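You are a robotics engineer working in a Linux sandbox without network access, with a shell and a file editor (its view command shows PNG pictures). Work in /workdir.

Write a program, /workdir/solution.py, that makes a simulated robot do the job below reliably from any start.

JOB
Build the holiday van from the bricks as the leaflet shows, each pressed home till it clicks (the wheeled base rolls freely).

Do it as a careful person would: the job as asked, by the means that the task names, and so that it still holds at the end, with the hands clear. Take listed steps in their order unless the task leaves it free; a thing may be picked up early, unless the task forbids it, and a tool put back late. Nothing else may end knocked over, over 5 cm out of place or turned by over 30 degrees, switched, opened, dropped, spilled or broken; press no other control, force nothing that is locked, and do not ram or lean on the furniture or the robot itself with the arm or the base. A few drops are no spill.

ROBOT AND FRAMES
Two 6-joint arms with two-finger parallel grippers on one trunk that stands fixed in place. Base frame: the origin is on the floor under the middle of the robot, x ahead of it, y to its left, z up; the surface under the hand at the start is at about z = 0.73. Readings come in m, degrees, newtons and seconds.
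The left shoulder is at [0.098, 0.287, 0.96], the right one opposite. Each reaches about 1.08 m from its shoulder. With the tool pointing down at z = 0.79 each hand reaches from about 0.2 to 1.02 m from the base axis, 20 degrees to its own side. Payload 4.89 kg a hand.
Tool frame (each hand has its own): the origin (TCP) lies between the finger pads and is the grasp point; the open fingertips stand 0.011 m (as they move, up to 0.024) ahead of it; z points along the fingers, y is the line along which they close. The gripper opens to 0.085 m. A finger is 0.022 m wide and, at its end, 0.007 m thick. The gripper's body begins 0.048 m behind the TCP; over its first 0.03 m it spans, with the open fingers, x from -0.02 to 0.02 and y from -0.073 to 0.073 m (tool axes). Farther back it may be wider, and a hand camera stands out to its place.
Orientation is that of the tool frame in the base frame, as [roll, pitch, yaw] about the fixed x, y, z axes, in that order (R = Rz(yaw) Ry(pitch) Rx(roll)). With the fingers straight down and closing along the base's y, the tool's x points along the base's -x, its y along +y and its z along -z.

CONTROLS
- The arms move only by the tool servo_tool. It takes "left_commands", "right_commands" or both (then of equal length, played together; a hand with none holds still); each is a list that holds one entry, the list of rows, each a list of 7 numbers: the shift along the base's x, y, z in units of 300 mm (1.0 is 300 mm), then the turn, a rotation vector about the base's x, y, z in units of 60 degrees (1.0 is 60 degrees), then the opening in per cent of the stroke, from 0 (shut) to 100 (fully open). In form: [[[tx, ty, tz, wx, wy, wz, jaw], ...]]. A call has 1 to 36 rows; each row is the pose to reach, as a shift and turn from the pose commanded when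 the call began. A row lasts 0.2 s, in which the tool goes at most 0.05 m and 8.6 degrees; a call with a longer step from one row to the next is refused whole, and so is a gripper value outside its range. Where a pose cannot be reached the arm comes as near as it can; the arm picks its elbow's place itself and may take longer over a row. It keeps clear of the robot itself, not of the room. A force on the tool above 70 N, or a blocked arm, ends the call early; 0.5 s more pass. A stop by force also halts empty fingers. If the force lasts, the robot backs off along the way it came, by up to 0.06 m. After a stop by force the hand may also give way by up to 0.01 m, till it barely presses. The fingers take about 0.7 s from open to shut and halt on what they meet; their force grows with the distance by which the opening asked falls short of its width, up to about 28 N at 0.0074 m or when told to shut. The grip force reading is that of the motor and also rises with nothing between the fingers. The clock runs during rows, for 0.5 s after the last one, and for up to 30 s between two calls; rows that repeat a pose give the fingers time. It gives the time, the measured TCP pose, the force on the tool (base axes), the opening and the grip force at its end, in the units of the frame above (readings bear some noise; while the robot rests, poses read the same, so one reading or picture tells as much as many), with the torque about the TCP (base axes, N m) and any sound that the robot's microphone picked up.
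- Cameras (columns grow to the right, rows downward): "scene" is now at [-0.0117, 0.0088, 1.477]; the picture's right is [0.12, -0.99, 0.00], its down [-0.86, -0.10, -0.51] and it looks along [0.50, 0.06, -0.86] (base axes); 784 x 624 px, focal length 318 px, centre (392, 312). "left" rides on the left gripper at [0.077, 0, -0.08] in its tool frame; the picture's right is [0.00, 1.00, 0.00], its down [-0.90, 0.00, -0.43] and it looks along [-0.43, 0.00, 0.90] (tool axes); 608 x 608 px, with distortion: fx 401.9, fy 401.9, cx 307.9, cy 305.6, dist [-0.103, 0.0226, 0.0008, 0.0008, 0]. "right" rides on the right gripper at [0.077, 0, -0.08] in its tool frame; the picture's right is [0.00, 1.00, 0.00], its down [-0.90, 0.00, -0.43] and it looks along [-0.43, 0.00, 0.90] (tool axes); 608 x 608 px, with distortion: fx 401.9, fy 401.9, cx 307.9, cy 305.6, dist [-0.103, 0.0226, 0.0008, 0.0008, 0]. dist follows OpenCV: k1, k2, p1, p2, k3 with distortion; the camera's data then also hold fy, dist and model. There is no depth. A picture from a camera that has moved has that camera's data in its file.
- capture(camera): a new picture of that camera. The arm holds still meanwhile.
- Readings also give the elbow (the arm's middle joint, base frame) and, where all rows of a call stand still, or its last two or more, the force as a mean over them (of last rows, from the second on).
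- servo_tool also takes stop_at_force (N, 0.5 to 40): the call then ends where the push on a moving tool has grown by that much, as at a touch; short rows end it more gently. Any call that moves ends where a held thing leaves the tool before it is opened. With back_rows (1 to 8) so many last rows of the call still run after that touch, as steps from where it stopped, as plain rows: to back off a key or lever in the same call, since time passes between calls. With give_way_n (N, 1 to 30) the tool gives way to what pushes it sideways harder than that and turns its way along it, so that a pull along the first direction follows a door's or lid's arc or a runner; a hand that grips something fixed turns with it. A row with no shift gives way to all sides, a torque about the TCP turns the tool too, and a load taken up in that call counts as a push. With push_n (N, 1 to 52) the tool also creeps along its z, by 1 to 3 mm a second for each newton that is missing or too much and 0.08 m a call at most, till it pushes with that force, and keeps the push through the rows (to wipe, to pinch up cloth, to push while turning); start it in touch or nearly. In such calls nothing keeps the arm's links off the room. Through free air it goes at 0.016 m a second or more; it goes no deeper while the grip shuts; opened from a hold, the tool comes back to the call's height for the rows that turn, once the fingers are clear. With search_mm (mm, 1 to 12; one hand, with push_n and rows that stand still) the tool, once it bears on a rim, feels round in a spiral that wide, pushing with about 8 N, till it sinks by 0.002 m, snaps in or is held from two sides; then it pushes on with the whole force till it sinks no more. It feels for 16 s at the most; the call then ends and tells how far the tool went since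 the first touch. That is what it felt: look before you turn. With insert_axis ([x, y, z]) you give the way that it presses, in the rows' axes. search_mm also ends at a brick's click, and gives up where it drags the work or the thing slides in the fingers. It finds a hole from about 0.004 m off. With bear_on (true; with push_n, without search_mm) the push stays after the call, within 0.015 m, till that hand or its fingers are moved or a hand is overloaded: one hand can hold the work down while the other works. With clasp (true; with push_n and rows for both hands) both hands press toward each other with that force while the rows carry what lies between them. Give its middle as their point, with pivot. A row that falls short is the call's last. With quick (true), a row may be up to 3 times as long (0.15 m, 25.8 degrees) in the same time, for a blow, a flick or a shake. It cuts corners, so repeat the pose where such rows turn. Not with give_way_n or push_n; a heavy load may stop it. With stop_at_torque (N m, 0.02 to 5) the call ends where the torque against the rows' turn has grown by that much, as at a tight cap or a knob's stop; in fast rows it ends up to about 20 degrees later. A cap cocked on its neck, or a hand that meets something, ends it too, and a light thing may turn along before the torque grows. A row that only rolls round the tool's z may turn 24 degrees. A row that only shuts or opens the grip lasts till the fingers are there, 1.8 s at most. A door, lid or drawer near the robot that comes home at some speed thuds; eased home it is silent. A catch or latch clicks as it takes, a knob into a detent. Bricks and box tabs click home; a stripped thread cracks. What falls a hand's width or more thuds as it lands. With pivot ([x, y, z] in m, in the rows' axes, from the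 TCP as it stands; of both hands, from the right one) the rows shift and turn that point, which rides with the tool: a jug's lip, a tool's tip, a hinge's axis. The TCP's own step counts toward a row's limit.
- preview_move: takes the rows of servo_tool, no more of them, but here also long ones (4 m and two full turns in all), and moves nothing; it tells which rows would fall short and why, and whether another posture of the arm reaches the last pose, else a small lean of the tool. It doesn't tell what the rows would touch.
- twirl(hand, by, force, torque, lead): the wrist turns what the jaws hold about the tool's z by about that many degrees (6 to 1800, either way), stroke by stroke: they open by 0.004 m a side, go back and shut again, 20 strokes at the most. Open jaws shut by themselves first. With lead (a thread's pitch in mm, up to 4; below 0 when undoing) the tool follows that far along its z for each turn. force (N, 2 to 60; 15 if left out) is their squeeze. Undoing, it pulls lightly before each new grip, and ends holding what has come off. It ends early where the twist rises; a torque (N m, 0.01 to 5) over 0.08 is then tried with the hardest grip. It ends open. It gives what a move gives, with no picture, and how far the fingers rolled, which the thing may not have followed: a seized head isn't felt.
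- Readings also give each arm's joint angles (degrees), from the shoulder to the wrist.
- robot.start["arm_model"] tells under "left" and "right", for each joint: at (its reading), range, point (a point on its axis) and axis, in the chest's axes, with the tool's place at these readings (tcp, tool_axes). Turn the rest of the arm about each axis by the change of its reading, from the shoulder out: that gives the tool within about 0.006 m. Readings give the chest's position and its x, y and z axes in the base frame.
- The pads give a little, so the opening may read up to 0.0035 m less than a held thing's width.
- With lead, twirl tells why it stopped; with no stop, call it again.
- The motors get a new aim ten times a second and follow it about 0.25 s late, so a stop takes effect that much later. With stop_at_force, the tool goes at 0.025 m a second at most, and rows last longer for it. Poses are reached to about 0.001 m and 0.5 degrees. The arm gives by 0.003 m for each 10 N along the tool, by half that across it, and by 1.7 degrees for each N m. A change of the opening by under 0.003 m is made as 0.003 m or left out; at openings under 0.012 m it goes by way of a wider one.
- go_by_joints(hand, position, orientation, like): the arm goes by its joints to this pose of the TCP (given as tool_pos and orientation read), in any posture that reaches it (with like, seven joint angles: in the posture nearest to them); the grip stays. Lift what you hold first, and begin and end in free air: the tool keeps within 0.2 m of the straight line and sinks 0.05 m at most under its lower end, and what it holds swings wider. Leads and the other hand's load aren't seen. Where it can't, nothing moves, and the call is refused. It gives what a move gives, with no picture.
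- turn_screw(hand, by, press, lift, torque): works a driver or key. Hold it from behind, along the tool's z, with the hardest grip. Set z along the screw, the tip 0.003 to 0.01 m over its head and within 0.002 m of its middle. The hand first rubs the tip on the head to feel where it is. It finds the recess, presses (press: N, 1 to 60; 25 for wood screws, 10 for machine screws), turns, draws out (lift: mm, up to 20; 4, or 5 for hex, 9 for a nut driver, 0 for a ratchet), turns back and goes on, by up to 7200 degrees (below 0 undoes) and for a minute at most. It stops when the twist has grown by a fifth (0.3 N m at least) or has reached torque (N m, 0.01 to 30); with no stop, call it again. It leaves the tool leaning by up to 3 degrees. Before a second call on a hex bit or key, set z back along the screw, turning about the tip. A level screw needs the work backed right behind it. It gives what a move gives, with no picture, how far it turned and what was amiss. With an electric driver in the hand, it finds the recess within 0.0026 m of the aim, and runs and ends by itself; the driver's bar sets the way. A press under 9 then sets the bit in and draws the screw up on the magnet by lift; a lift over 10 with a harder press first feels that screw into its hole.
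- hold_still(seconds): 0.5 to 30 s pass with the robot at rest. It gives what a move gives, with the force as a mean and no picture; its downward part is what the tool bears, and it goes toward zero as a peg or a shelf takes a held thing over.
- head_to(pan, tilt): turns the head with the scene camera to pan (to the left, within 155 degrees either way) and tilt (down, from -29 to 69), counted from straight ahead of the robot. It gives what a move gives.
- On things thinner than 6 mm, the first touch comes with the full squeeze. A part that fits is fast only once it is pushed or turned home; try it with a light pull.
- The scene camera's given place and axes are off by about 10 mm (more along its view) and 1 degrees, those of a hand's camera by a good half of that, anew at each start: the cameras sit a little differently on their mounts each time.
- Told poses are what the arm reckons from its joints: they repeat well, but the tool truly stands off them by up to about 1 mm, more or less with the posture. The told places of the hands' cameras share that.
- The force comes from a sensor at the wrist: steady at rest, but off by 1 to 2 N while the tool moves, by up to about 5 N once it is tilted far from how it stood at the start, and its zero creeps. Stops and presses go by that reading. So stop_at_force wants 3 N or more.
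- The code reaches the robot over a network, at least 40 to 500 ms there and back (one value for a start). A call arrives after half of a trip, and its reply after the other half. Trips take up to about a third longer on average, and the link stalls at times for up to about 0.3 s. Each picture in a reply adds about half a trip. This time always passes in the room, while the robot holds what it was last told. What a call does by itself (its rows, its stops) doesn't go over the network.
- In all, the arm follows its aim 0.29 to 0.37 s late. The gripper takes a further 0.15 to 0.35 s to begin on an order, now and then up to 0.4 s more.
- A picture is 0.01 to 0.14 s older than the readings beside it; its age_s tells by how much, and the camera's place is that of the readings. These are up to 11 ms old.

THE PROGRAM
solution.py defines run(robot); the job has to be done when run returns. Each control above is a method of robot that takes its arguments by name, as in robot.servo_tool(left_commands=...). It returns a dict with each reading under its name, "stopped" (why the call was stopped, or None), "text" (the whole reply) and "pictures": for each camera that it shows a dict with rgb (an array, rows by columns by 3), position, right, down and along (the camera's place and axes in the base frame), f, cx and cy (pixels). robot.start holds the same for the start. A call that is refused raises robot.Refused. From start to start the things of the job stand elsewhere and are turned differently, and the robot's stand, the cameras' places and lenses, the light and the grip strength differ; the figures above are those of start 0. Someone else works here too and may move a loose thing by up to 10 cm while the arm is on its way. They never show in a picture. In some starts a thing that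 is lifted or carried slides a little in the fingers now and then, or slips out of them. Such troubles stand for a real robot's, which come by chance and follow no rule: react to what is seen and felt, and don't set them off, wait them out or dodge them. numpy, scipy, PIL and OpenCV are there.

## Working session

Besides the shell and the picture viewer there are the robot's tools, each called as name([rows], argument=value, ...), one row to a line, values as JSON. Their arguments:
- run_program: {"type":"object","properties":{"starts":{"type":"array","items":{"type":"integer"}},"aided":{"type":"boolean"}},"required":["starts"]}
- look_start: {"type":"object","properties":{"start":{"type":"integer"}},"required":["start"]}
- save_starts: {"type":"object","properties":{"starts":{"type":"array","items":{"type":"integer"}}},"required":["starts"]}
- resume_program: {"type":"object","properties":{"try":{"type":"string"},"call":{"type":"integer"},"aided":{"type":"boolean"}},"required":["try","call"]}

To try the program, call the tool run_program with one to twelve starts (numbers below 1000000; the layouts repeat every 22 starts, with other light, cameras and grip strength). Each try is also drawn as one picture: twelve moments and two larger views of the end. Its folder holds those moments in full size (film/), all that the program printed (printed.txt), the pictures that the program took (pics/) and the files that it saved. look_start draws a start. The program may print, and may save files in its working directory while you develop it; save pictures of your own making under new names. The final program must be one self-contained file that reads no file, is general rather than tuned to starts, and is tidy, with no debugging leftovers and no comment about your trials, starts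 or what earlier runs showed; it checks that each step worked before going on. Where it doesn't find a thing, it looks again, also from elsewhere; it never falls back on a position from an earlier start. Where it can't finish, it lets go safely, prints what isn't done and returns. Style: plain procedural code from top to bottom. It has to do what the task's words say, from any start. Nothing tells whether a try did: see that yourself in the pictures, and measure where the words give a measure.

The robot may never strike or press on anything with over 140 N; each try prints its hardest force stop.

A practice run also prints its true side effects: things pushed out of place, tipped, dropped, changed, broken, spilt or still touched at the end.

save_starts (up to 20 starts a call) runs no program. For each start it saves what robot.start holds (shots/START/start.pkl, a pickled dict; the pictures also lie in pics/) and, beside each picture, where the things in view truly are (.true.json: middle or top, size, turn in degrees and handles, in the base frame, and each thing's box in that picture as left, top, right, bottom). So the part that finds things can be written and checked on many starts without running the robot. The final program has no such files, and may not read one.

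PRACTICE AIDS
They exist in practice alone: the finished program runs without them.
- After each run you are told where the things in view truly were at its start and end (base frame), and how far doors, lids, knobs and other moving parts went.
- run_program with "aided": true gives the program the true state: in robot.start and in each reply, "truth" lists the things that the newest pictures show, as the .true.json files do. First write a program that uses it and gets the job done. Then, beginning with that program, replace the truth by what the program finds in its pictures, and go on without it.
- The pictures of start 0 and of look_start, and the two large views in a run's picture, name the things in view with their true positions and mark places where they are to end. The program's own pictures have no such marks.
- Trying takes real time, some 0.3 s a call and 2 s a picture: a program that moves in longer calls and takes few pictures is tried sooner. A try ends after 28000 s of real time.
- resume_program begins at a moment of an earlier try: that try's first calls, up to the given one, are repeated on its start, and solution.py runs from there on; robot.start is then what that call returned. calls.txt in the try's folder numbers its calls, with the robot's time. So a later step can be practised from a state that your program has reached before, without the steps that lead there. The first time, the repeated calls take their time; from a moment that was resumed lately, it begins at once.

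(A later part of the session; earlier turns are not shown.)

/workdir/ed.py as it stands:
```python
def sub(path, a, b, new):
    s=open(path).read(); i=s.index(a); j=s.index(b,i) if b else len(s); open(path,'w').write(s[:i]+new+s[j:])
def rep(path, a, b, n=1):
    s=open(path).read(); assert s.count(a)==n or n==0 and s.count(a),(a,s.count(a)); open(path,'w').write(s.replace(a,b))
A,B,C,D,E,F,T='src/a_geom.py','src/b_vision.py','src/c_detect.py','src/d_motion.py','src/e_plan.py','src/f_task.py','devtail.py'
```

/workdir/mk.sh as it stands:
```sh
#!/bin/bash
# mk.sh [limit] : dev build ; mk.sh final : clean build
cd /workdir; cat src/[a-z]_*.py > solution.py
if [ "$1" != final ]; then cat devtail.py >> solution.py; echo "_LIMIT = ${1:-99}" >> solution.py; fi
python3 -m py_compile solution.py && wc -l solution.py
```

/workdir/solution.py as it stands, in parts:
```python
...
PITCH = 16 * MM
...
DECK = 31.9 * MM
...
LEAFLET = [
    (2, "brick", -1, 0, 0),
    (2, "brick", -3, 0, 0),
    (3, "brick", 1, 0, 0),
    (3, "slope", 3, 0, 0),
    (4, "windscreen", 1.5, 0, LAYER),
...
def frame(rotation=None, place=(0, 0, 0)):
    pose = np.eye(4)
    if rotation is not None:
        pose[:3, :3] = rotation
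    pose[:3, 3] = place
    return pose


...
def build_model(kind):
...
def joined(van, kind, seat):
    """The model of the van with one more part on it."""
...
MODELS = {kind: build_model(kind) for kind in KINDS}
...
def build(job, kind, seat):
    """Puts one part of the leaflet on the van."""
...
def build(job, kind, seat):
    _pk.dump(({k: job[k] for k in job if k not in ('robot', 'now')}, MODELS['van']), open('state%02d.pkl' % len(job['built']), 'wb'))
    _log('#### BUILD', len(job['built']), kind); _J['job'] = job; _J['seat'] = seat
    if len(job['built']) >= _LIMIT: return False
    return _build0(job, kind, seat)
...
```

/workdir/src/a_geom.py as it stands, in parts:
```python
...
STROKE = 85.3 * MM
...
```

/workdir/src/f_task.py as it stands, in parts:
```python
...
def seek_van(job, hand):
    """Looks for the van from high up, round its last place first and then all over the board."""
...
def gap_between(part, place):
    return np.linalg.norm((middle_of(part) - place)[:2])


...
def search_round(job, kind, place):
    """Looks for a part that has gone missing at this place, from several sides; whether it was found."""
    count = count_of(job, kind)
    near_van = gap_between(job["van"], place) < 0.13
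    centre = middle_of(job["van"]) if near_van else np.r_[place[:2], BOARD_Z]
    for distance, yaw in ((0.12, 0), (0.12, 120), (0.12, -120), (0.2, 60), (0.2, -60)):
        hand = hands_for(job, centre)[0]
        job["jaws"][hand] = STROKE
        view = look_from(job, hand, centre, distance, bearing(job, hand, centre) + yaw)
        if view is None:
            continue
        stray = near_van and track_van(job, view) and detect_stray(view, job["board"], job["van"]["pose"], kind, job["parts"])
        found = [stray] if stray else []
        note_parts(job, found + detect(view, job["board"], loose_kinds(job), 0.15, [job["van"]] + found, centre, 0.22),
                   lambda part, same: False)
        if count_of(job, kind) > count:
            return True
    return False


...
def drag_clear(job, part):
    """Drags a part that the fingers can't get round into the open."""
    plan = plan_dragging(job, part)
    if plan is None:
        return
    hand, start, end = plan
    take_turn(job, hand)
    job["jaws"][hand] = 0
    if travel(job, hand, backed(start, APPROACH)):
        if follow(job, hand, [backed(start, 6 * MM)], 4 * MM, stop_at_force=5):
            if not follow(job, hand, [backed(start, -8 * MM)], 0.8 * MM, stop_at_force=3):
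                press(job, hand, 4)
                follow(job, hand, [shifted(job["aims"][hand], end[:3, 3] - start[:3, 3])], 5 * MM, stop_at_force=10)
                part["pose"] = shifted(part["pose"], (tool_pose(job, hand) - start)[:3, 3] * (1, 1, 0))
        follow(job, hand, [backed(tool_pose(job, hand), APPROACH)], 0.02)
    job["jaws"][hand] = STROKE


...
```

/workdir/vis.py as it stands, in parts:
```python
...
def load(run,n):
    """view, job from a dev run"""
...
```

```bash
cd /workdir && grep -n " 60[2-6]\." runs/024_start163/calls.txt; cat > mkres.py <<'EOF'
# mkres.py RUN STATE LIMIT : dev build that takes up the job of an earlier try (for resume_program)
import sys,pickle,base64,zlib,subprocess
run,state,limit=sys.argv[1],int(sys.argv[2]),sys.argv[3]
job,van=pickle.load(open('runs/%s/state%02d.pkl'%(run,state),'rb'))
import numpy as np
def plain(x):
    if isinstance(x,np.ndarray): return ('__a__',x.tolist())
    if isinstance(x,np.generic): return x.item()
    if isinstance(x,dict): return {k:plain(v) for k,v in x.items()}
    if isinstance(x,(list,tuple)): return type(x)(plain(v) for v in x)
    return x
blob=base64.b64encode(zlib.compress(pickle.dumps(plain(job),2))).decode()
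subprocess.run(['./mk.sh',limit])
open('solution.py','a').write('''
def _arr(x):
    if isinstance(x, tuple) and len(x) == 2 and isinstance(x[0], str) and x[0] == '__a__': return np.array(x[1])
    if isinstance(x, dict): return {k: _arr(v) for k, v in x.items()}
    if isinstance(x, (list, tuple)): return type(x)(_arr(v) for v in x)
    return x
def new_job(robot):
    import base64, zlib
    job = _arr(_pk.loads(zlib.decompress(base64.b64decode(%r))))
    job.update(robot=robot, now=robot.hold_still(seconds=0.5))
    MODELS['van'] = build_model('van')
    for k, s in job['built']: MODELS['van'] = joined(MODELS['van'], k, s)
    return job
def build_van(job):
    for step, kind, ahead, left, height in LEAFLET[len(job['built']):]:
        if not build(job, kind, frame(None, (ahead * PITCH, left * PITCH, DECK + height))): return 'stopped at ' + kind
''' % blob)
EOF
python3 mkres.py 024_start166 7 8 && python3 -m py_compile solution.py && ls -la solution.py
```

```text
273:273 602.4 s servo_tool
274:274 603.9 s servo_tool
275:275 604.0 s capture
2043 solution.py
-rw-r--r-- 1 agent agent 108085 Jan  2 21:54 solution.py
```

resume_program(try="024_start166", call=238)

```text
start 166: the program ran to its end; ended at 892 s after 89 calls; force stops 0; side effects: none; picture: runs/025_start166/film.png
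truly, at the start (base frame, m): dark grey wheeled base middle [0.666, 0.072, 0.76], turned -90.0 degrees; blue two-by-four brick middle [0.515, -0.184, 0.754], turned -70.0 degrees; blue two-by-four brick middle [0.571, 0.34, 0.754], turned -119.0 degrees; blue two-by-four brick middle [0.633, 0.203, 0.754], turned 93.0 degrees; blue two-by-four sloped brick middle [0.548, -0.416, 0.754], turned -55.0 degrees; blue two-by-four brick middle [0.638, 0.298, 0.754], turned 87.0 degrees; white one-by-four window frame middle [0.576, 0.278, 0.763], turned 179.0 degrees; white one-by-three window frame middle [0.484, 0.384, 0.759], turned 84.0 degrees; white one-by-three window frame middle [0.449, 0.056, 0.763], turned 160.0 degrees; blue two-by-four brick middle [0.628, -0.278, 0.754], turned -132.0 degrees; white three-by-four building plate middle [0.564, 0.136, 0.747], turned -88.0 degrees; white three-by-four building plate middle [0.448, -0.075, 0.747], turned 147.0 degrees; red two-by-two brick middle [0.453, -0.188, 0.754], turned -164.0 degrees; yellow two-by-two brick middle [0.42, 0.303, 0.748], turned -12.0 degrees; green round brick middle [0.621, -0.349, 0.754], turned 120.0 degrees; toy wheel middle [0.706, 0.121, 0.756], turned to -0.0 degrees (shut 0.0, open 360.0)
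truly, at the end (base frame, m): dark grey wheeled base middle [0.66, 0.109, 0.76], turned -93.0 degrees; blue two-by-four brick middle [0.663, 0.157, 0.805], turned -3.0 degrees; blue two-by-four brick middle [0.66, 0.093, 0.786], turned -3.0 degrees; blue two-by-four brick middle [0.661, 0.125, 0.786], turned -3.0 degrees; blue two-by-four sloped brick middle [0.658, 0.061, 0.786], turned -93.0 degrees; blue two-by-four brick middle [0.663, 0.157, 0.786], turned 177.0 degrees; white one-by-four window frame middle [0.659, 0.085, 0.815], turned -3.0 degrees; white one-by-three window frame middle [0.685, 0.116, 0.815], turned 87.0 degrees; white one-by-three window frame middle [0.637, 0.118, 0.815], turned -93.0 degrees; blue two-by-four brick middle [0.628, -0.278, 0.754], turned -132.0 degrees; white three-by-four building plate middle [0.564, 0.136, 0.747], turned -88.0 degrees; white three-by-four building plate middle [0.448, -0.075, 0.747], turned 147.0 degrees; red two-by-two brick middle [0.453, -0.188, 0.754], turned -164.0 degrees; yellow two-by-two brick middle [0.42, 0.303, 0.748], turned -11.0 degrees; green round brick middle [0.621, -0.349, 0.754], turned 120.0 degrees
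truly, parts that move: toy wheel turns from 0 (shut) to 360 (open) degrees: -0 at the start, -155.5 to 24.8 on the way, -154.3 at the end
Not done: stopped at brick.
built 8 real 1204 s, 84 calls, cpu 76 s, 331 MB
```

```bash
cd /workdir && grep -v "see_held True\|track_van True" runs/025_start166/log.txt | cut -c6-200 | sed 's/  */ /g' | sed -n '/drag_clear/,$p' | head -75
```

```text
 5 > drag_clear (window[702.5 102.4 764.3 y179.7 t89.1] s0.79/0.26 r241)
 5 = plan_dragging (left, [720.1 85.3 812.4 y167.7 t180.0], [753.8 210.8 812.4 y167.7 t180.0]) 
 6 . l 6 [720.7 85.4 867.1 y167.2 t179.9] [ 0.59 0.15 -0.33] F [0.6, 0.0, 0.0] w0.0 t625 
 7 . l 14 {'stop_at_force': 5} [720.7 85.1 818.3 y167.7 t179.9] [ 0.59 -0.15 -0.13] F [0.4, 0.0, 0.4] w0.0 t629 
 8 . l 19 {'stop_at_force': 3} [720.3 85.2 813.6 y167.7 t179.8] [ 0.19 -0.05 9.17] F [0.6, 0.0, 0.6] w0.0 t632 STOP stopped in row 10 (left hand): the force on the tool changed by as much as
 9 . l 3 [720.3 85.2 813.5 y167.7 t179.8] [0. 0. 1.43] F [0.2, 0.0, 2.8] w0.0 t633 
 10 . l 27 {'stop_at_force': 10} [753.8 211.2 812.4 y167.7 t179.9] [-0.15 0.43 0.33] F [0.3, -0.1, -0.2] w0.0 t640 
 11 . l 4 [753.5 211.0 866.7 y167.7 t179.9] [-0.41 -0.27 -0.7 ] F [0.6, 0.0, -0.6] w0.0 t642 
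 11 = plan_for <left window tool[741.6 216.4 784.0 y-62.7 t160.8] w16/27 down[645.2 263.2 769.3 y-60.0 t130.0][652.0 251.3 750.1 y120.0 t20.0]> 
 11 > inspect (left, window[736.2 228.3 764.3 y179.7 t89.1] s0.79/0.26 r241, 187)
 12 . l 19 [737.4 212.5 878.8 y52.1 t172.7] [-0.4 -0.37 -0.13] F [0.7, 0.4, -0.2] w85.3 t648 
 13 . l 8 [731.7 213.6 879.6 y7.2 t170.2] [ 0. 0.01 -0.06] F [0.1, 0.6, -0.2] w85.3 t651 
 14 look left view2
 14 = detect (window[755.1 108.4 750.8 y-143.5 t91.2] s0.62/1.00 r377) 
 14 = plan_for None 
 14 > inspect (left, window[755.1 108.4 750.8 y-143.5 t91.2] s0.62/1.00 r377, -93.34)
 15 . l 15 [742.7 125.6 864.4 y86.8 t179.8] [ 0.28 0.04 -0.25] F [0.7, 0.3, -0.1] w85.3 t664 
 15 CAPTURE heard? ['stopped', 'text', 'taken', 'pictures'] taken
 16 look left view3
 16 = track_van False van[658.8 71.5 742.3 y-92.5 t0.0] s0.71/1.00 r0
 16 = track_van False van[658.8 71.5 742.3 y-92.5 t0.0] s0.71/1.00 r0
 16 = detect (window[754.7 108.2 750.0 y-143.7 t90.4] s0.64/1.00 r301) 
 16 < inspect window[754.7 108.2 750.0 y-143.7 t90.4] s0.64/1.00 r301 
 16 = plan_for None 
 16 = plan_for None 
 16 > inspect (left, window[754.7 108.2 750.0 y-143.7 t90.4] s0.64/1.00 r301, 106.6)
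 17 . l 18 [742.3 125.5 864.8 y-156.1 t179.9] [-0.04 0.05 0.07] F [0.5, 0.0, -0.2] w85.3 t683 
 18 . l 13 [742.3 125.3 864.7 y-73.5 t179.9] [ 0.22 -0.04 0.05] F [0.4, 0.0, 0.0] w85.3 t686 
 19 look left view4
 19 = track_van False van[658.8 71.5 742.3 y-92.5 t0.0] s0.71/1.00 r0
 19 = track_van False van[658.8 71.5 742.3 y-92.5 t0.0] s0.71/1.00 r0
 19 = detect (window[732.3 139.3 749.8 y36.1 t90.0] s0.75/1.00 r420) 
 19 < inspect window[732.3 139.3 749.8 y36.1 t90.0] s0.75/1.00 r420 
 19 = plan_for None 
 19 > drag_clear (window[732.3 139.3 749.8 y36.1 t90.0] s0.75/1.00 r420)
 19 = plan_dragging (left, [744.9 122.0 781.6 y156.5 t180.0], [744.9 252.0 781.6 y156.5 t180.0]) 
 20 . l 18 [744.5 122.1 864.6 y170.2 t180.0] [-0.1 -0.28 -0.06] F [0.6, 0.1, -0.3] w0.0 t705 
 21 . l 4 [744.3 122.3 836.1 y156.6 t180.0] [-0.57 0.26 -0.52] F [0.6, 0.0, -0.1] w0.0 t707 
 22 . l 14 {'stop_at_force': 5} [744.8 121.9 787.8 y156.6 t180.0] [-0.07 -0.14 0.18] F [0.6, 0.1, -0.1] w0.0 t711 
 23 . l 19 {'stop_at_force': 3} [745.1 121.8 781.2 y156.6 t179.9] [ 0.23 -0.24 7.58] F [0.4, 0.2, 1.0] w0.0 t715 STOP stopped in row 13 (left hand): the force on the tool changed by as much a
 24 . l 2 [745.1 121.7 781.2 y156.6 t179.9] [ 0. -0.1 1.35] F [0.5, 0.5, 2.5] w0.0 t716 
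 25 . l 27 {'stop_at_force': 10} [744.5 252.0 780.3 y156.6 t179.9] [-0.6 0.2 0.45] F [0.3, -0.3, -0.1] w0.0 t723 
 26 . l 4 [744.2 252.0 835.2 y156.6 t179.9] [-0.21 -0.04 -0.1 ] F [0.8, 0.3, -0.7] w0.0 t725 
 26 = plan_for <left window tool[743.1 253.9 766.1 y126.1 t179.9] w48/59 down[655.7 242.6 766.1 y-90.0 t180.0][655.7 223.6 749.8 y180.0 t90.0]> 
 26 > inspect (left, window[731.9 269.2 749.8 y36.1 t90.0] s0.75/1.00 r420, -183.9)
 26 = plan_for <left window tool[743.1 253.9 766.1 y126.1 t179.9] w48/59 down[655.7 242.6 766.1 y-90.0 t180.0][655.7 223.6 749.8 y180.0 t90.0]> 
 26 > inspect (left, window[731.9 269.2 749.8 y36.1 t90.0] s0.75/1.00 r420, -53.86)
 27 . l 8 [744.6 252.0 877.9 y125.9 t179.9] [ 0.08 -0.01 0.15] F [0.4, 0.4, -0.3] w85.3 t732 
 28 look left view5
 28 = detect (window[725.6 261.3 750.1 y39.5 t89.8] s0.66/1.00 r323) 
 28 < inspect window[725.6 261.3 750.1 y39.5 t89.8] s0.66/1.00 r323 
 28 = plan_for <left window tool[737.7 246.8 766.4 y129.5 t179.5] w48/59 down[655.7 242.6 766.1 y-90.0 t180.0][655.7 223.6 749.8 y180.0 t90.0]> 
 28 = gets_to True 
 28 = gets_to True 
 28 > grasp (<left window tool[737.7 246.8 766.4 y129.5 t179.5] w48/59 down[655.7 242.6 766.1 y-90.0 t180.0][655.7 223.6 749.8 y180.0 t90.0]>)
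 29 . l 6 [737.8 247.4 821.3 y129.4 t179.5] [-0.19 0.15 -0.12] F [0.5, -0.1, -0.3] w58.4 t744 
 30 . l 15 {'stop_at_force': 6} [737.8 247.6 766.6 y129.4 t179.4] [0.06 0.8 0.18] F [0.8, 0.2, 0.0] w58.4 t748 
 31 . l 1 [737.9 247.6 766.8 y129.4 t179.4] [0.13 0.48 0.31] F [0.7, 0.1, 0.2] w47.6 t750 
 31 < grasp True 
 31 > set_down ([655.7 242.6 766.1 y-90.0 t180.0])
 32 . l 21 [667.2 242.8 877.5 y-110.2 t179.6] [-0.23 -0.55 -0.36] F [0.5, -0.1, -0.3] w47.6 t755 
 33 . l 4 [655.9 242.7 877.6 y-90.1 t179.5] [ 0.21 0.06 -0.23] F [0.3, 0.4, -0.5] w47.6 t757 
 34 look left view6
 35 . l 28 {'stop_at_force': 5} [656.1 241.7 770.8 y-90.2 t179.5] [ 0.26 0. -0.16] F [0.4, 0.2, -0.4] w47.6 t765 
 36 . l 11 {'stop_at_force': 3} [656.0 241.8 767.3 y-90.2 t179.6] [0.16 0.1 3.93] F [0.6, -0.1, 0.4] w47.6 t767 STOP stopped in row 9 (left hand): the force on the tool changed by as much as 
 37 . l 1 [656.0 241.8 767.3 y-90.2 t179.6] [0. 0. 0.] F [0.6, 0.1, -0.3] w59.6 t769 
 38 . l 4 [656.0 241.8 822.7 y-90.2 t179.6] [-0.19 -0.29 0.4 ] F [0.9, 0.3, -0.4] w59.6 t771 
 38 = plan_for <left window tool[655.9 252.8 766.9 y-90.0 t140.2] w48/59 down[641.2 253.3 771.1 y150.0 t130.0][655.7 245.0 742.0 y60.0 t0.0]> 
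 38 > inspect (left, window[655.7 223.8 750.1 y179.8 t89.8] s0.00/0.00 r0, 89.87)
 39 . l 5 [655.9 245.3 873.0 y-89.7 t179.6] [0.1 0.17 0.37] F [0.7, 0.3, -0.4] w59.6 t773 
 40 look left view7
 40 = detect (window[656.2 223.7 749.6 y179.5 t89.6] s0.69/1.00 r318) 
 40 < inspect window[656.2 223.7 749.6 y179.5 t89.6] s0.69/1.00 r318 
 40 = plan_for <left window tool[656.1 249.1 766.9 y-91.3 t140.4] w48/59 down[640.9 253.5 767.5 y150.0 t130.0][655.7 245.0 742.0 y60.0 t0.0]> 
 40 = gets_to True 
```

```bash
cd /workdir && cat > /tmp/e5.py <<'EOF'
from ed import *
rep(F, '''    job["jaws"][hand] = STROKE


def clicked''', '''    job["jaws"][hand] = STROKE
    if gap_between(job["van"], start[:3, 3]) < 0.13:
        seek_van(job, hand)


def clicked''')
rep(F, '''    """Drags a part that the fingers can't get round into the open."""''', '''    """Drags a part that the fingers can't get round into the open; the van may roll along if it is near."""''')
EOF
python3 /tmp/e5.py && python3 mkres.py 024_start163 7 8; grep -v "see_held True\|track_van True" runs/025_start166/log.txt | grep -v "^ *[0-9]* *[0-9]* *\. " | cut -c6-170 | sed 's/  */ /g' | tail -32
```

```text
2045 solution.py
 46 look left view8
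 50 = plan_for <left window tool[656.6 244.1 782.4 y-119.9 t179.4] w16/27 BUILD> 
 50 > inspect (left, window[656.3 244.4 742.0 y60.1 t0.6] s0.00/0.00 r0, 60.13)
 52 look left view9
 52 = detect (window[655.5 244.9 742.3 y60.8 t0.0] s0.89/1.00 r437) 
 52 < inspect window[655.5 244.9 742.1 y60.8 t0.0] s0.89/1.00 r437 
 52 = plan_for <left window tool[655.5 244.9 782.5 y-119.2 t180.0] w16/27 BUILD> 
 52 = gets_to True 
 52 > grasp (<left window tool[655.5 244.9 782.5 y-119.2 t180.0] w16/27 BUILD>)
 55 < grasp True 
 55 < fetch True 
 55 > put_on ([-8.0 -24.0 51.1 y0.0 t0.0])
 57 look left view10
 57 = track_van False van[658.8 71.5 742.3 y-92.5 t0.0] s0.71/1.00 r0
 57 = track_van False van[658.8 71.5 742.3 y-92.5 t0.0] s0.71/1.00 r0
 57 = measure the van has moved [-2.1 -0.3 60.0 y0.1 t0.2]
 57 < put_on the van has moved 
 57 > seek_van (left)
 59 look left view11
 59 = detect (van[660.4 109.6 742.0 y-92.4 t0.0] s0.58/1.00 r2034) 
 59 < seek_van True 
 59 > put_on ([-8.0 -24.0 51.1 y0.0 t0.0])
 61 look left view12
 61 = measure None [-1.2 -0.3 60.8 y0.1 t0.2]
 64 look left view13
 64 = measure None [-1.6 0.1 20.0 y0.1 t0.1]
 71 look left view14
 71 = measure None [-0.0 -0.4 5.8 y-0.3 t0.3]
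 83 look left view15
 83 = check_seat [0.8 -0.2 0.5 y-0.1 t1.0] 
 83 #### BUILD 8 brick
 84 END
```

resume_program(try="024_start163", call=275)

```text
start 163: the program ran to its end; ended at 858 s after 93 calls; force stops 0; side effects: none; picture: runs/026_start163/film.png
truly, at the start (base frame, m): dark grey wheeled base middle [0.566, 0.122, 0.76], turned -90.0 degrees; blue two-by-four brick middle [0.535, -0.086, 0.754], turned 28.0 degrees; blue two-by-four brick middle [0.317, 0.145, 0.747], turned -86.0 degrees; blue two-by-four brick middle [0.533, 0.253, 0.754], turned 93.0 degrees; blue two-by-four sloped brick middle [0.392, -0.133, 0.754], turned 97.0 degrees; blue two-by-four brick middle [0.538, 0.348, 0.754], turned 87.0 degrees; white one-by-four window frame middle [0.428, 0.339, 0.763], turned 170.0 degrees; white one-by-three window frame middle [0.358, 0.408, 0.763], turned -119.0 degrees; white one-by-three window frame middle [0.401, 0.155, 0.763], turned 112.0 degrees; blue two-by-four brick middle [0.345, -0.21, 0.754], turned -8.0 degrees; white three-by-four building plate middle [0.464, 0.186, 0.747], turned -88.0 degrees; white three-by-four building plate middle [0.342, -0.006, 0.747], turned 126.0 degrees; red two-by-two brick middle [0.426, -0.347, 0.754], turned -75.0 degrees; yellow two-by-two brick middle [0.474, 0.39, 0.754], turned -99.0 degrees; green round brick middle [0.436, -0.226, 0.754], turned -93.0 degrees; toy wheel middle [0.606, 0.171, 0.756], turned to -0.0 degrees (shut 0.0, open 360.0)
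truly, at the end (base frame, m): dark grey wheeled base middle [0.566, 0.119, 0.76], turned -92.0 degrees; blue two-by-four brick middle [0.567, 0.167, 0.786], turned 178.0 degrees; blue two-by-four brick middle [0.317, 0.145, 0.747], turned -87.0 degrees; blue two-by-four brick middle [0.566, 0.135, 0.786], turned 178.0 degrees; blue two-by-four sloped brick middle [0.564, 0.071, 0.786], turned -92.0 degrees; blue two-by-four brick middle [0.565, 0.103, 0.786], turned 178.0 degrees; white one-by-four window frame middle [0.565, 0.095, 0.815], turned -2.0 degrees; white one-by-three window frame middle [0.59, 0.126, 0.815], turned 89.0 degrees; white one-by-three window frame middle [0.542, 0.128, 0.815], turned -92.0 degrees; blue two-by-four brick middle [0.567, 0.167, 0.805], turned -2.0 degrees; white three-by-four building plate middle [0.464, 0.186, 0.747], turned -88.0 degrees; white three-by-four building plate middle [0.342, -0.006, 0.747], turned 126.0 degrees; red two-by-two brick middle [0.426, -0.347, 0.754], turned -75.0 degrees; yellow two-by-two brick middle [0.474, 0.39, 0.754], turned -99.0 degrees; green round brick middle [0.436, -0.226, 0.754], turned -93.0 degrees
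truly, parts that move: toy wheel turns from 0 (shut) to 360 (open) degrees: -0 at the start, -0 to 29.1 on the way, 27.2 at the end
The window slipped out of the fingers.
Not done: stopped at brick.
built 8 real 1140 s, 81 calls, cpu 113 s, 401 MB
```

```bash
cd /workdir && grep -v "see_held True\|track_van True" runs/026_start163/log.txt | awk '!/^ *[0-9]+ +[0-9]+ +\. / || /heard|left the tool/' | grep -v "look \|gets_to True" | cut -c6-170 | sed 's/  */ /g' | sed -n '/drag_clear/,$p' | head -42
```

```text
 19 > drag_clear (window[659.5 126.4 748.3 y-157.1 t90.4] s0.73/1.00 r352)
 19 = plan_dragging (left, [651.5 146.2 780.0 y155.1 t180.0], [651.5 276.2 780.0 y155.1 t180.0]) 
 25 > seek_van (left)
 27 = detect (van[565.3 118.2 741.7 y-91.5 t0.0] s0.55/1.00 r2165) 
 27 < seek_van True 
 27 = plan_for <left window tool[649.7 281.9 767.5 y-64.5 t139.5] w48/59 down[533.2 302.2 769.4 y150.0 t130.0][550.0 292.5 742.0 y60.0 t0.0]> 
 27 > inspect (left, window[659.4 256.1 748.3 y-157.1 t90.4] s0.73/1.00 r352, 244)
 30 = detect (window[653.0 255.2 749.1 y-154.5 t89.9] s0.80/1.00 r419) 
 30 < inspect window[653.0 255.2 749.1 y-154.5 t89.9] s0.80/1.00 r419 
 30 = plan_for <left window tool[642.2 278.2 766.3 y-64.2 t140.1] w48/59 down[535.2 301.0 767.5 y150.0 t130.0][550.0 292.5 742.0 y60.0 t0.0]> 
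 30 = gets_to False 
 30 = plan_for <left window tool[642.2 278.2 766.3 y115.8 t140.1] w48/59 down[550.0 309.6 767.5 y-90.0 t130.0][550.0 292.5 742.0 y0.0 t0.0]> 
 30 = gets_to False 
 30 = plan_for <left window tool[642.2 278.2 766.3 y115.8 t140.1] w48/59 down[541.4 307.3 767.5 y-60.0 t130.0][550.0 292.5 742.0 y30.0 t0.0]> 
 30 = gets_to False 
 30 = plan_for <left window tool[642.2 278.2 766.3 y115.8 t140.1] w48/59 down[535.2 301.0 767.5 y-30.0 t130.0][550.0 292.5 742.0 y60.0 t0.0]> 
 30 = gets_to False 
 30 = plan_for <left window tool[642.2 278.2 766.3 y115.8 t140.1] w48/59 down[541.5 -47.3 767.5 y60.0 t130.0][550.1 -32.5 742.0 y150.0 t0.0]> 
 30 > grasp (<left window tool[642.2 278.2 766.3 y115.8 t140.1] w48/59 down[541.5 -47.3 767.5 y60.0 t130.0][550.1 -32.5 742.0 y150.0 t0.0]>)
 33 < grasp True 
 33 > set_down ([541.5 -47.3 767.5 y60.0 t130.0])
 34 . l 24 [542.5 -43.8 880.4 y61.5 t130.7] [0.97 3.52 1.14] F [-1.2, -1.8, 1.3] w38.4 t762 heard: thud STOP stopped in row 23 (left hand): the held thing left t
 34 > note_loss ()
 34 > search_round (window, [542.5 -43.8 880.4])
 36 = detect (window[587.6 -16.9 749.0 y-37.4 t89.6] s0.81/1.00 r429) 
 36 < search_round True 
 36 = plan_for <left window tool[572.1 -37.1 766.3 y52.6 t140.4] w48/59 down[535.3 -41.1 767.5 y-150.0 t130.0][550.1 -32.5 742.0 y120.0 t0.0]> 
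 36 > inspect (left, window[587.6 -16.9 749.0 y-37.4 t89.6] s0.81/1.00 r429, -127.4)
 38 = detect (window[587.9 -16.6 750.0 y-37.3 t90.0] s0.68/1.00 r389) 
 38 < inspect window[587.9 -16.6 750.0 y-37.3 t90.0] s0.68/1.00 r389 
 38 = plan_for <left window tool[570.4 -39.9 766.7 y51.9 t140.0] w48/59 down[535.6 -40.9 771.1 y-150.0 t130.0][550.1 -32.5 742.0 y120.0 t0.0]> 
 38 > grasp (<left window tool[570.4 -39.9 766.7 y51.9 t140.0] w48/59 down[535.6 -40.9 771.1 y-150.0 t130.0][550.1 -32.5 742.0 y120.0 t0.0]>)
 41 < grasp True 
 41 > set_down ([535.6 -40.9 771.1 y-150.0 t130.0])
 48 = plan_for <left window tool[549.7 -32.8 782.6 y-60.1 t179.7] w16/27 BUILD> 
 48 > inspect (left, window[549.8 -33.0 742.2 y119.9 t0.3] s0.00/0.00 r0, 119.9)
 50 = detect (window[548.6 -33.1 741.9 y120.8 t0.0] s0.89/1.00 r437) 
 50 < inspect window[548.6 -33.1 742.0 y120.8 t0.0] s0.89/1.00 r437 
 50 = plan_for <left window tool[548.6 -33.1 782.3 y-59.2 t180.0] w16/27 BUILD> 
 50 > grasp (<left window tool[548.6 -33.1 782.3 y-59.2 t180.0] w16/27 BUILD>)
 53 < grasp True 
 53 < fetch True 
```

```bash
cd /workdir && cat src/b_vision.py; sed -n '1,/^def top_view/p' src/c_detect.py; sed -n '/^def plan_dragging/,/^def builders_for/p' src/e_plan.py
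```

```text
# ---------------------------------------------------------------- pictures

def make_view(picture, tool=None, opening=None, fix=None):
    """A picture with its camera's pose, its gradients and the own fingers that hide some of it."""
    axes = Rotation.from_matrix(np.array([picture["right"], picture["down"], picture["along"]]).T).as_matrix()
    told = frame(axes, picture["position"])
    rgb = np.asarray(picture["rgb"])[..., :3].astype(np.float32)
    soft = cv2.GaussianBlur(rgb, (0, 0), 0.6)
    view = {"rgb": rgb, "told": told, "camera": told if fix is None else told @ fix, "tool": tool, "opening": opening,
            "focal": np.array([picture["f"], picture.get("fy", picture["f"])]),
            "centre": np.array([picture["cx"], picture["cy"]]), "dist": picture.get("dist", np.zeros(5)),
            "dx": cv2.Scharr(soft, -1, 1, 0) / 32, "dy": cv2.Scharr(soft, -1, 0, 1) / 32,
            "light": cv2.GaussianBlur(rgb.mean(2), (0, 0), 2) + 30, "fingers": np.zeros((0, 10, 4)),
            "valid": np.ones(rgb.shape[:2], np.uint8)}
    if tool is not None:
        boxes = gripper_boxes(opening)[:11]
        view["fingers"] = moved_solids(np.array([block(*box) for box in boxes]), tool)
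        view["hiding"] = [carry(tool, list(itertools.product(*box.T))) for box in boxes]
    return view


def project(view, points):
    local = (points - view["camera"][:3, 3]) @ view["camera"][:3, :3]
    depth = np.maximum(local[..., 2], 0.005)
    x, y = local[..., 0] / depth, local[..., 1] / depth
    k1, k2, p1, p2, k3 = view["dist"]
    r2 = np.minimum(x * x + y * y, 2.0)
    scale = 1 + r2 * (k1 + r2 * (k2 + r2 * k3))
    bent = np.stack([x * scale + 2 * p1 * x * y + p2 * (r2 + 2 * x * x),
                     y * scale + p1 * (r2 + 2 * y * y) + 2 * p2 * x * y], -1)
    return bent * view["focal"] + view["centre"]


def in_picture(view, pixels, margin=3):
    size = np.array(view["rgb"].shape[1::-1])
    return ((pixels > margin) & (pixels < size - 1 - margin)).all(-1)


def sample(image, pixels, how=cv2.INTER_LINEAR):
    return cv2.remap(image, pixels.astype(np.float32), None, how, borderMode=cv2.BORDER_REPLICATE)


def visible_edges(view, model, pose, blockers=()):
    """The model's edge samples that this view should show, and their share of all that face it."""
    eye = view["camera"][:3, 3]
    local_eye = carry(inverse(pose), eye)
    edges = model["edges"][facing_edges(model["edges"], local_eye)]
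    edges = edges[~hidden(edges[:, :3], local_eye, model["solids"])]
    points = carry(pose, edges[:, :3])
    pixels = project(view, points)
    keep = in_picture(view, pixels) & (sample(view["valid"], pixels[None])[0] > 0)
    others = np.concatenate([view["fingers"], *blockers])
    if len(others):
        keep &= ~hidden(points, eye, others)
    return edges[keep], keep.mean()


def match_edges(view, edges, pose, reach):
    """Seeks each edge sample along its normal in the picture.

    Gives the samples' places, the pixels that they move per metre, the offsets
    found, the edges' strengths (0 to 1) and their weights.
    """
    points = carry(pose, edges[:, :3])
    pixels = project(view, points)
    slope = np.stack([project(view, points + 1e-5 * axis) - pixels for axis in np.eye(3)], -1) / 1e-5
    along = np.einsum("nij,nj->ni", slope, edges[:, 3:6] @ pose[:3, :3].T)
    weight = edges[:, 13] * np.linalg.norm(along, axis=1)
    normal = unit(along[:, ::-1] * [1, -1])
    steps = np.arange(-reach - 0.5, reach + 0.75, 0.5)
    line = pixels[:, None] + steps[:, None] * normal[:, None]
    dx, dy = sample(view["dx"], line, cv2.INTER_CUBIC), sample(view["dy"], line, cv2.INTER_CUBIC)
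    nx, ny = normal[:, 0, None, None], normal[:, 1, None, None]
    across = np.linalg.norm(dx * nx + dy * ny, axis=2)
    slant = np.linalg.norm(dy * nx - dx * ny, axis=2)
    contrast = np.maximum(across - slant, 0)[:, 1:-1] / sample(view["light"], pixels[:, None])
    peak = (across[:, 1:-1] >= across[:, :-2]) & (across[:, 1:-1] > across[:, 2:])
    strength = peak * contrast ** 2 / (contrast ** 2 + 0.03 ** 2)
    best = (strength * contrast ** 0.25 * np.exp(-0.7 * (steps[1:-1] / reach) ** 2)).argmax(1)
    rows = np.arange(len(best))
    before, top, after = (across[rows, best + i] for i in range(3))
    offset = steps[best + 1] + 0.25 * np.clip((after - before) / np.maximum(2 * top - before - after, 1e-6), -1, 1)
    return points, np.einsum("ni,nij->nj", normal, slope), offset, strength[rows, best], weight


def fit(views, model, pose, reaches=(4, 3, 3, 2, 2, 1.5, 1.5), blockers=(), spins=FREE, shifts=FREE):
    """Fits the model's edges to the views, turning it only about the axes spins and moving it only along shifts.

    Gives the pose, the share of its edges that are there (support) and how much
    of it is in view (shown).
    """
    freedoms = block_diag(shifts, np.reshape(spins, (-1, 3)))
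    damping = np.diag([2e4] * len(shifts) + [30] * len(spins))
    failed = {"pose": pose, "support": 0.0, "shown": 0.0}
    for index, reach in enumerate(reaches):
        if index % 4 == 0:
            seen = [(view, *visible_edges(view, model, pose, blockers)) for view in views]
            seen = [entry for entry in seen if len(entry[1]) > 20]
            if not seen:
                return failed
        found = [match_edges(view, edges, pose, reach) for view, edges, _ in seen]
        points, slope, offset, strength, weight = (np.concatenate(column) for column in zip(*found))
        centre = points.mean(0)
        rows = np.c_[slope, np.cross(points - centre, slope)] @ freedoms.T
        step = np.zeros(len(freedoms))
        for _ in range(4):
            trust = weight * strength / (1 + ((offset - rows @ step) / (0.3 * reach)) ** 2) ** 2
            step = np.linalg.solve(rows.T @ (rows * trust[:, None]) + damping, rows.T @ (trust * offset))
        pose = nudged(pose, step @ freedoms, centre)
    agrees = strength * np.exp(-0.5 * ((offset - rows @ step) / 0.6) ** 2)
    return {"pose": pose, "support": float(agrees @ weight / weight.sum()), "shown": max(share for *_, share in seen)}


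def slide_fit(view, model, pose, radius, depths=(0,), blockers=(), spins=FREE):
    """Slides the model over the picture by up to radius (m), then fits it at the best few places."""
    edges, _ = visible_edges(view, model, pose, blockers)
    if len(edges) < 20:
        return fit([view], model, pose, blockers=blockers, spins=spins)
    edges = edges[::1 + len(edges) // 400]
    points = carry(pose, edges[:, :3])
    ray = unit(points.mean(0) - view["camera"][:3, 3])
    first = unit(np.cross(ray, view["camera"][:3, 1]))
    ticks = np.arange(-radius, radius + 1e-9, 0.6 * MM)
    plane = (ticks[:, None, None] * first + ticks[None, :, None] * np.cross(ray, first)).reshape(-1, 3)
    pixels = project(view, points)
    normal = unit((project(view, points + 1e-5 * edges[:, 3:6] @ pose[:3, :3].T) - pixels)[:, ::-1] * [1, -1])
    peaks = []
    for depth in depths:
        shifts = plane + depth * ray
        tried = project(view, points + shifts[:, None])
        across = sample(view["dx"], tried) * normal[:, 0, None] + sample(view["dy"], tried) * normal[:, 1, None]
        contrast = np.linalg.norm(across, axis=2) / sample(view["light"], tried)
        score = ((contrast / (contrast + 0.05)) @ edges[:, 13]).reshape(len(ticks), -1).astype(np.float32)
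        peaks += [(score.flat[i], shifts[i]) for i in np.flatnonzero(score >= cv2.dilate(score, np.ones((5, 5))))]
    peaks.sort(key=lambda peak: -peak[0])
    fits = [fit([view], model, shifted(pose, shift), blockers=blockers, spins=spins)
            for score, shift in peaks[:3] if score >= 0.85 * peaks[0][0]]
    return max(fits, key=lambda result: result["support"])


def locate(view, model, pose, radius, depth=0.0, blockers=(), spins=FREE):
    """Finds the model near a guess that may be off by radius across the view and by depth along it."""
    depths = np.linspace(-depth, depth, 1 + 2 * int(np.ceil(depth / (3 * MM))))
    best = slide_fit(view, model, pose, radius, depths, blockers, spins)
    outline = dict(model, edges=model["edges"][model["edges"][:, 13] > 1.3 * MM])
    for _ in range(3):
        if best["support"] > 0.8:
            break
        rough = fit([view], outline, best["pose"], (7, 6, 5, 4), blockers, spins)["pose"]
        again = max(fit([view], model, rough, blockers=blockers, spins=spins),
                    slide_fit(view, model, best["pose"], 2.4 * MM, (-3 * MM, 0, 3 * MM), blockers, spins),
                    key=lambda result: result["support"])
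        if again["support"] < best["support"] + 0.01:
            break
        best = again
    return best


# ---------------------------------------------------------------- finding the board and the parts

def find_board(views):
    """The pose of the grey board on the wooden table, and how well it stands out."""
    cell = 5 * MM
    x, y = np.meshgrid(np.arange(-0.2, 1.5, cell), np.arange(-0.95, 0.95, cell))
    grey, wood = np.zeros((2, *x.shape), np.float32)
    for view in views:
        pixels = project(view, np.stack([x, y, 0 * x + BOARD_Z], -1))
        rgb, seen = sample(view["rgb"], pixels) + 10, in_picture(view, pixels)
        warmth, light = np.log(rgb[..., 0] / rgb[..., 2]), rgb.mean(2)
        grey = np.maximum(grey, np.clip((0.55 - warmth) / 0.3, 0, 1) * np.clip((light - 50) / 30, 0, 1) * seen)
        wood = np.maximum(wood, np.clip((warmth - 0.35) / 0.3, 0, 1) * seen)
    u, v = np.meshgrid(*[np.arange(-100, 101) * cell] * 2)
    best = (-1, None)
    for yaw in np.arange(-90, 90, 1.5):
        c, s = np.cos(np.radians(yaw)), np.sin(np.radians(yaw))
        out = np.maximum(np.abs(c * u + s * v) - BOARD_HALF[0], np.abs(c * v - s * u) - BOARD_HALF[1])
        inner, rim, outer = ((mask / mask.sum()).astype(np.float32) for mask in
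                             (out < 0, (out < 0) & (out > -0.025), (out > 0) & (out < 0.025)))
        score = (cv2.filter2D(grey, -1, inner + rim - outer, borderType=cv2.BORDER_CONSTANT) +
                 cv2.filter2D(wood, -1, outer - rim, borderType=cv2.BORDER_CONSTANT)) / 3
        at = score.argmax()
        if score.flat[at] > best[0]:
            best = (float(score.flat[at]), frame(turn("z", yaw), (x.flat[at], y.flat[at], BOARD_Z)))
    return best[1], best[0]


def refine_board(views, board):
    """Fits the board's upper rim to the views."""
    corners = np.array([(-1, -1, 0), (1, -1, 0), (1, 1, 0), (-1, 1, 0)]) * np.r_[BOARD_HALF, 0]
    rim = np.vstack([line_edge(a, b, UP, UP)[::3] for a, b in zip(corners, np.roll(corners, 1, 0))])
    model = {"edges": rim, "solids": block((-0.1, -0.1, -0.02), (0.1, 0.1, -0.01))[None]}
    return fit(views, model, board, (10, 8, 6, 4, 3, 2), spins=LEVEL)


def board_outside(board, points):
    """How far the points lie outside the board's outline (below 0 on the board)."""
    return (np.abs(carry(inverse(board), points)[..., :2]) - BOARD_HALF).max(-1)


def hull(view, points):
    return cv2.convexHull(np.round(project(view, points)).clip(-5000, 5000).astype(np.int32))


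def disc(size):
    return cv2.getStructuringElement(cv2.MORPH_ELLIPSE, (size, size))


def grown(mask, size):
    return cv2.dilate(mask.astype(np.uint8), disc(size)) > 0


def outline_mask(view, model, pose):
    mask = np.zeros(view["rgb"].shape[:2], np.uint8)
    return cv2.fillConvexPoly(mask, hull(view, carry(pose, model["edges"][::3, :3])), 1) > 0


def top_view(view, board, margin):
def plan_dragging(job, part):
    """A hand and the poses between which its shut fingertips, set on the part's top, drag it into the open; or None."""
    skin, middle = carry(part["pose"], MODELS[part["kind"]]["skin"]), middle_of(part)
    if board_outside(job["board"], middle) > 0.01:
        return None
    top = skin[skin[:, 2] > skin[:, 2].max() - 3 * MM].mean(0)
    points = obstacles_near(job, top, part)
    others = cKDTree(points[points[:, 2] > skin[:, 2].min() + STUD, :2])

    def worth(shift):
        gaps = np.array([others.query((skin + share * shift)[:, :2])[0] for share in (0, 0.1, 0.25, 0.5, 0.75, 1)])
        inside = -board_outside(job["board"], middle + shift)
        clear = (gaps < 6 * MM).sum(1).argmax() == 0 and inside > 0.015
        return min(gaps[-1].min(), 0.06) + 0.5 * min(inside, 0.08) - 0.1 * np.linalg.norm(shift) if clear else -np.inf

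    shifts = [length * turn("z", degrees)[:, 0] for length in (0.04, 0.08, 0.13) for degrees in range(0, 360, 15)]
    shifts = sorted((shift for shift in shifts if worth(shift) > -np.inf), key=worth, reverse=True)
    outward, yaws = unit((middle - middle_of(job["van"])) * (1, 1, 0)), sorted(range(-180, 180, 15), key=abs)
    for offset, shift, hand, yaw in itertools.product((0, 9 * MM), shifts[:12], hands_for(job, middle), yaws):
        start = frame(hanging(bearing(job, hand, top) + yaw), top + offset * outward + tip_reach(0) * UP)
        way = [shifted(start, share * shift) for share in np.linspace(0, 1, 7)]
        if (all(way_is_free(pose, 0, 0, points, 2 * MM) for pose in way) and
                all(reaches(job, hand, pose) for pose in (backed(start, APPROACH), start, way[-1]))):
            return hand, start, way[-1]
    return None


def builders_for(job, kind, seat):
```

```bash
cd /workdir; python3 -c "
import numpy as np
from scipy.spatial import cKDTree
print(cKDTree(np.zeros((0,2))).query(np.ones((3,2)))[0])"; ls shots | wc -l; ls shots/1 shots/1/pics; python3 -m pyflakes --version 2>/dev/null
```

```text
[inf inf inf]
40
shots/1:
pics
start.pkl

shots/1/pics:
000_left.json
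000_left.png
000_left.true.json
000_right.json
000_right.png
000_right.true.json
000_scene.json
000_scene.png
000_scene.true.json
```

```bash
cd /workdir && cat mk.sh && ./mk.sh final && wc -l solution.py && grep -n -E "open\(|pickle|inject|devtail|truth|imwrite|np\.save|\.save\(" solution.py; python -m pyflakes solution.py 2>&1 | head; ls; ls shots | head -50
```

```text
#!/bin/bash
# mk.sh [limit] : dev build ; mk.sh final : clean build
cd /workdir; cat src/[a-z]_*.py > solution.py
if [ "$1" != final ]; then cat devtail.py >> solution.py; echo "_LIMIT = ${1:-99}" >> solution.py; fi
python3 -m py_compile solution.py && wc -l solution.py
1980 solution.py
1980 solution.py
python3.13: No module named pyflakes
S.pkl
__pycache__
devlib.py
devtail.py
ed.py
exp1.py
exp2.py
expcount
fix.pkl
inject.py
keep
lg.sh
mk.sh
mkres.py
mon.txt
mont.py
o.png
o1.txt
o2.txt
pics
rt4.sh
runs
shots
solution.py
src
st.py
start0
t1.py
t10.py
t11.py
t12.py
t13.py
t14.py
t2.py
t20.py
t21.py
t22.py
t23.py
t24.py
t25.py
t26.py
t27.py
t28.py
t29.py
t3.py
t30.py
t31.py
t32.py
t33.py
t34.py
t35.py
t36.py
t37.py
t38.py
t39.py
t4.py
t40.py
t41.py
t42.py
t43.py
t44.py
t45.py
t5.py
t6.py
t7.py
t8.py
t9.py
vis.py
0
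1
10
11
12
13
14
15
16
17
18
19
2
20
21
22
23
24
25
26
27
28
29
3
30
31
32
33
34
35
36
37
38
39
4
5
6
7
8
9
```

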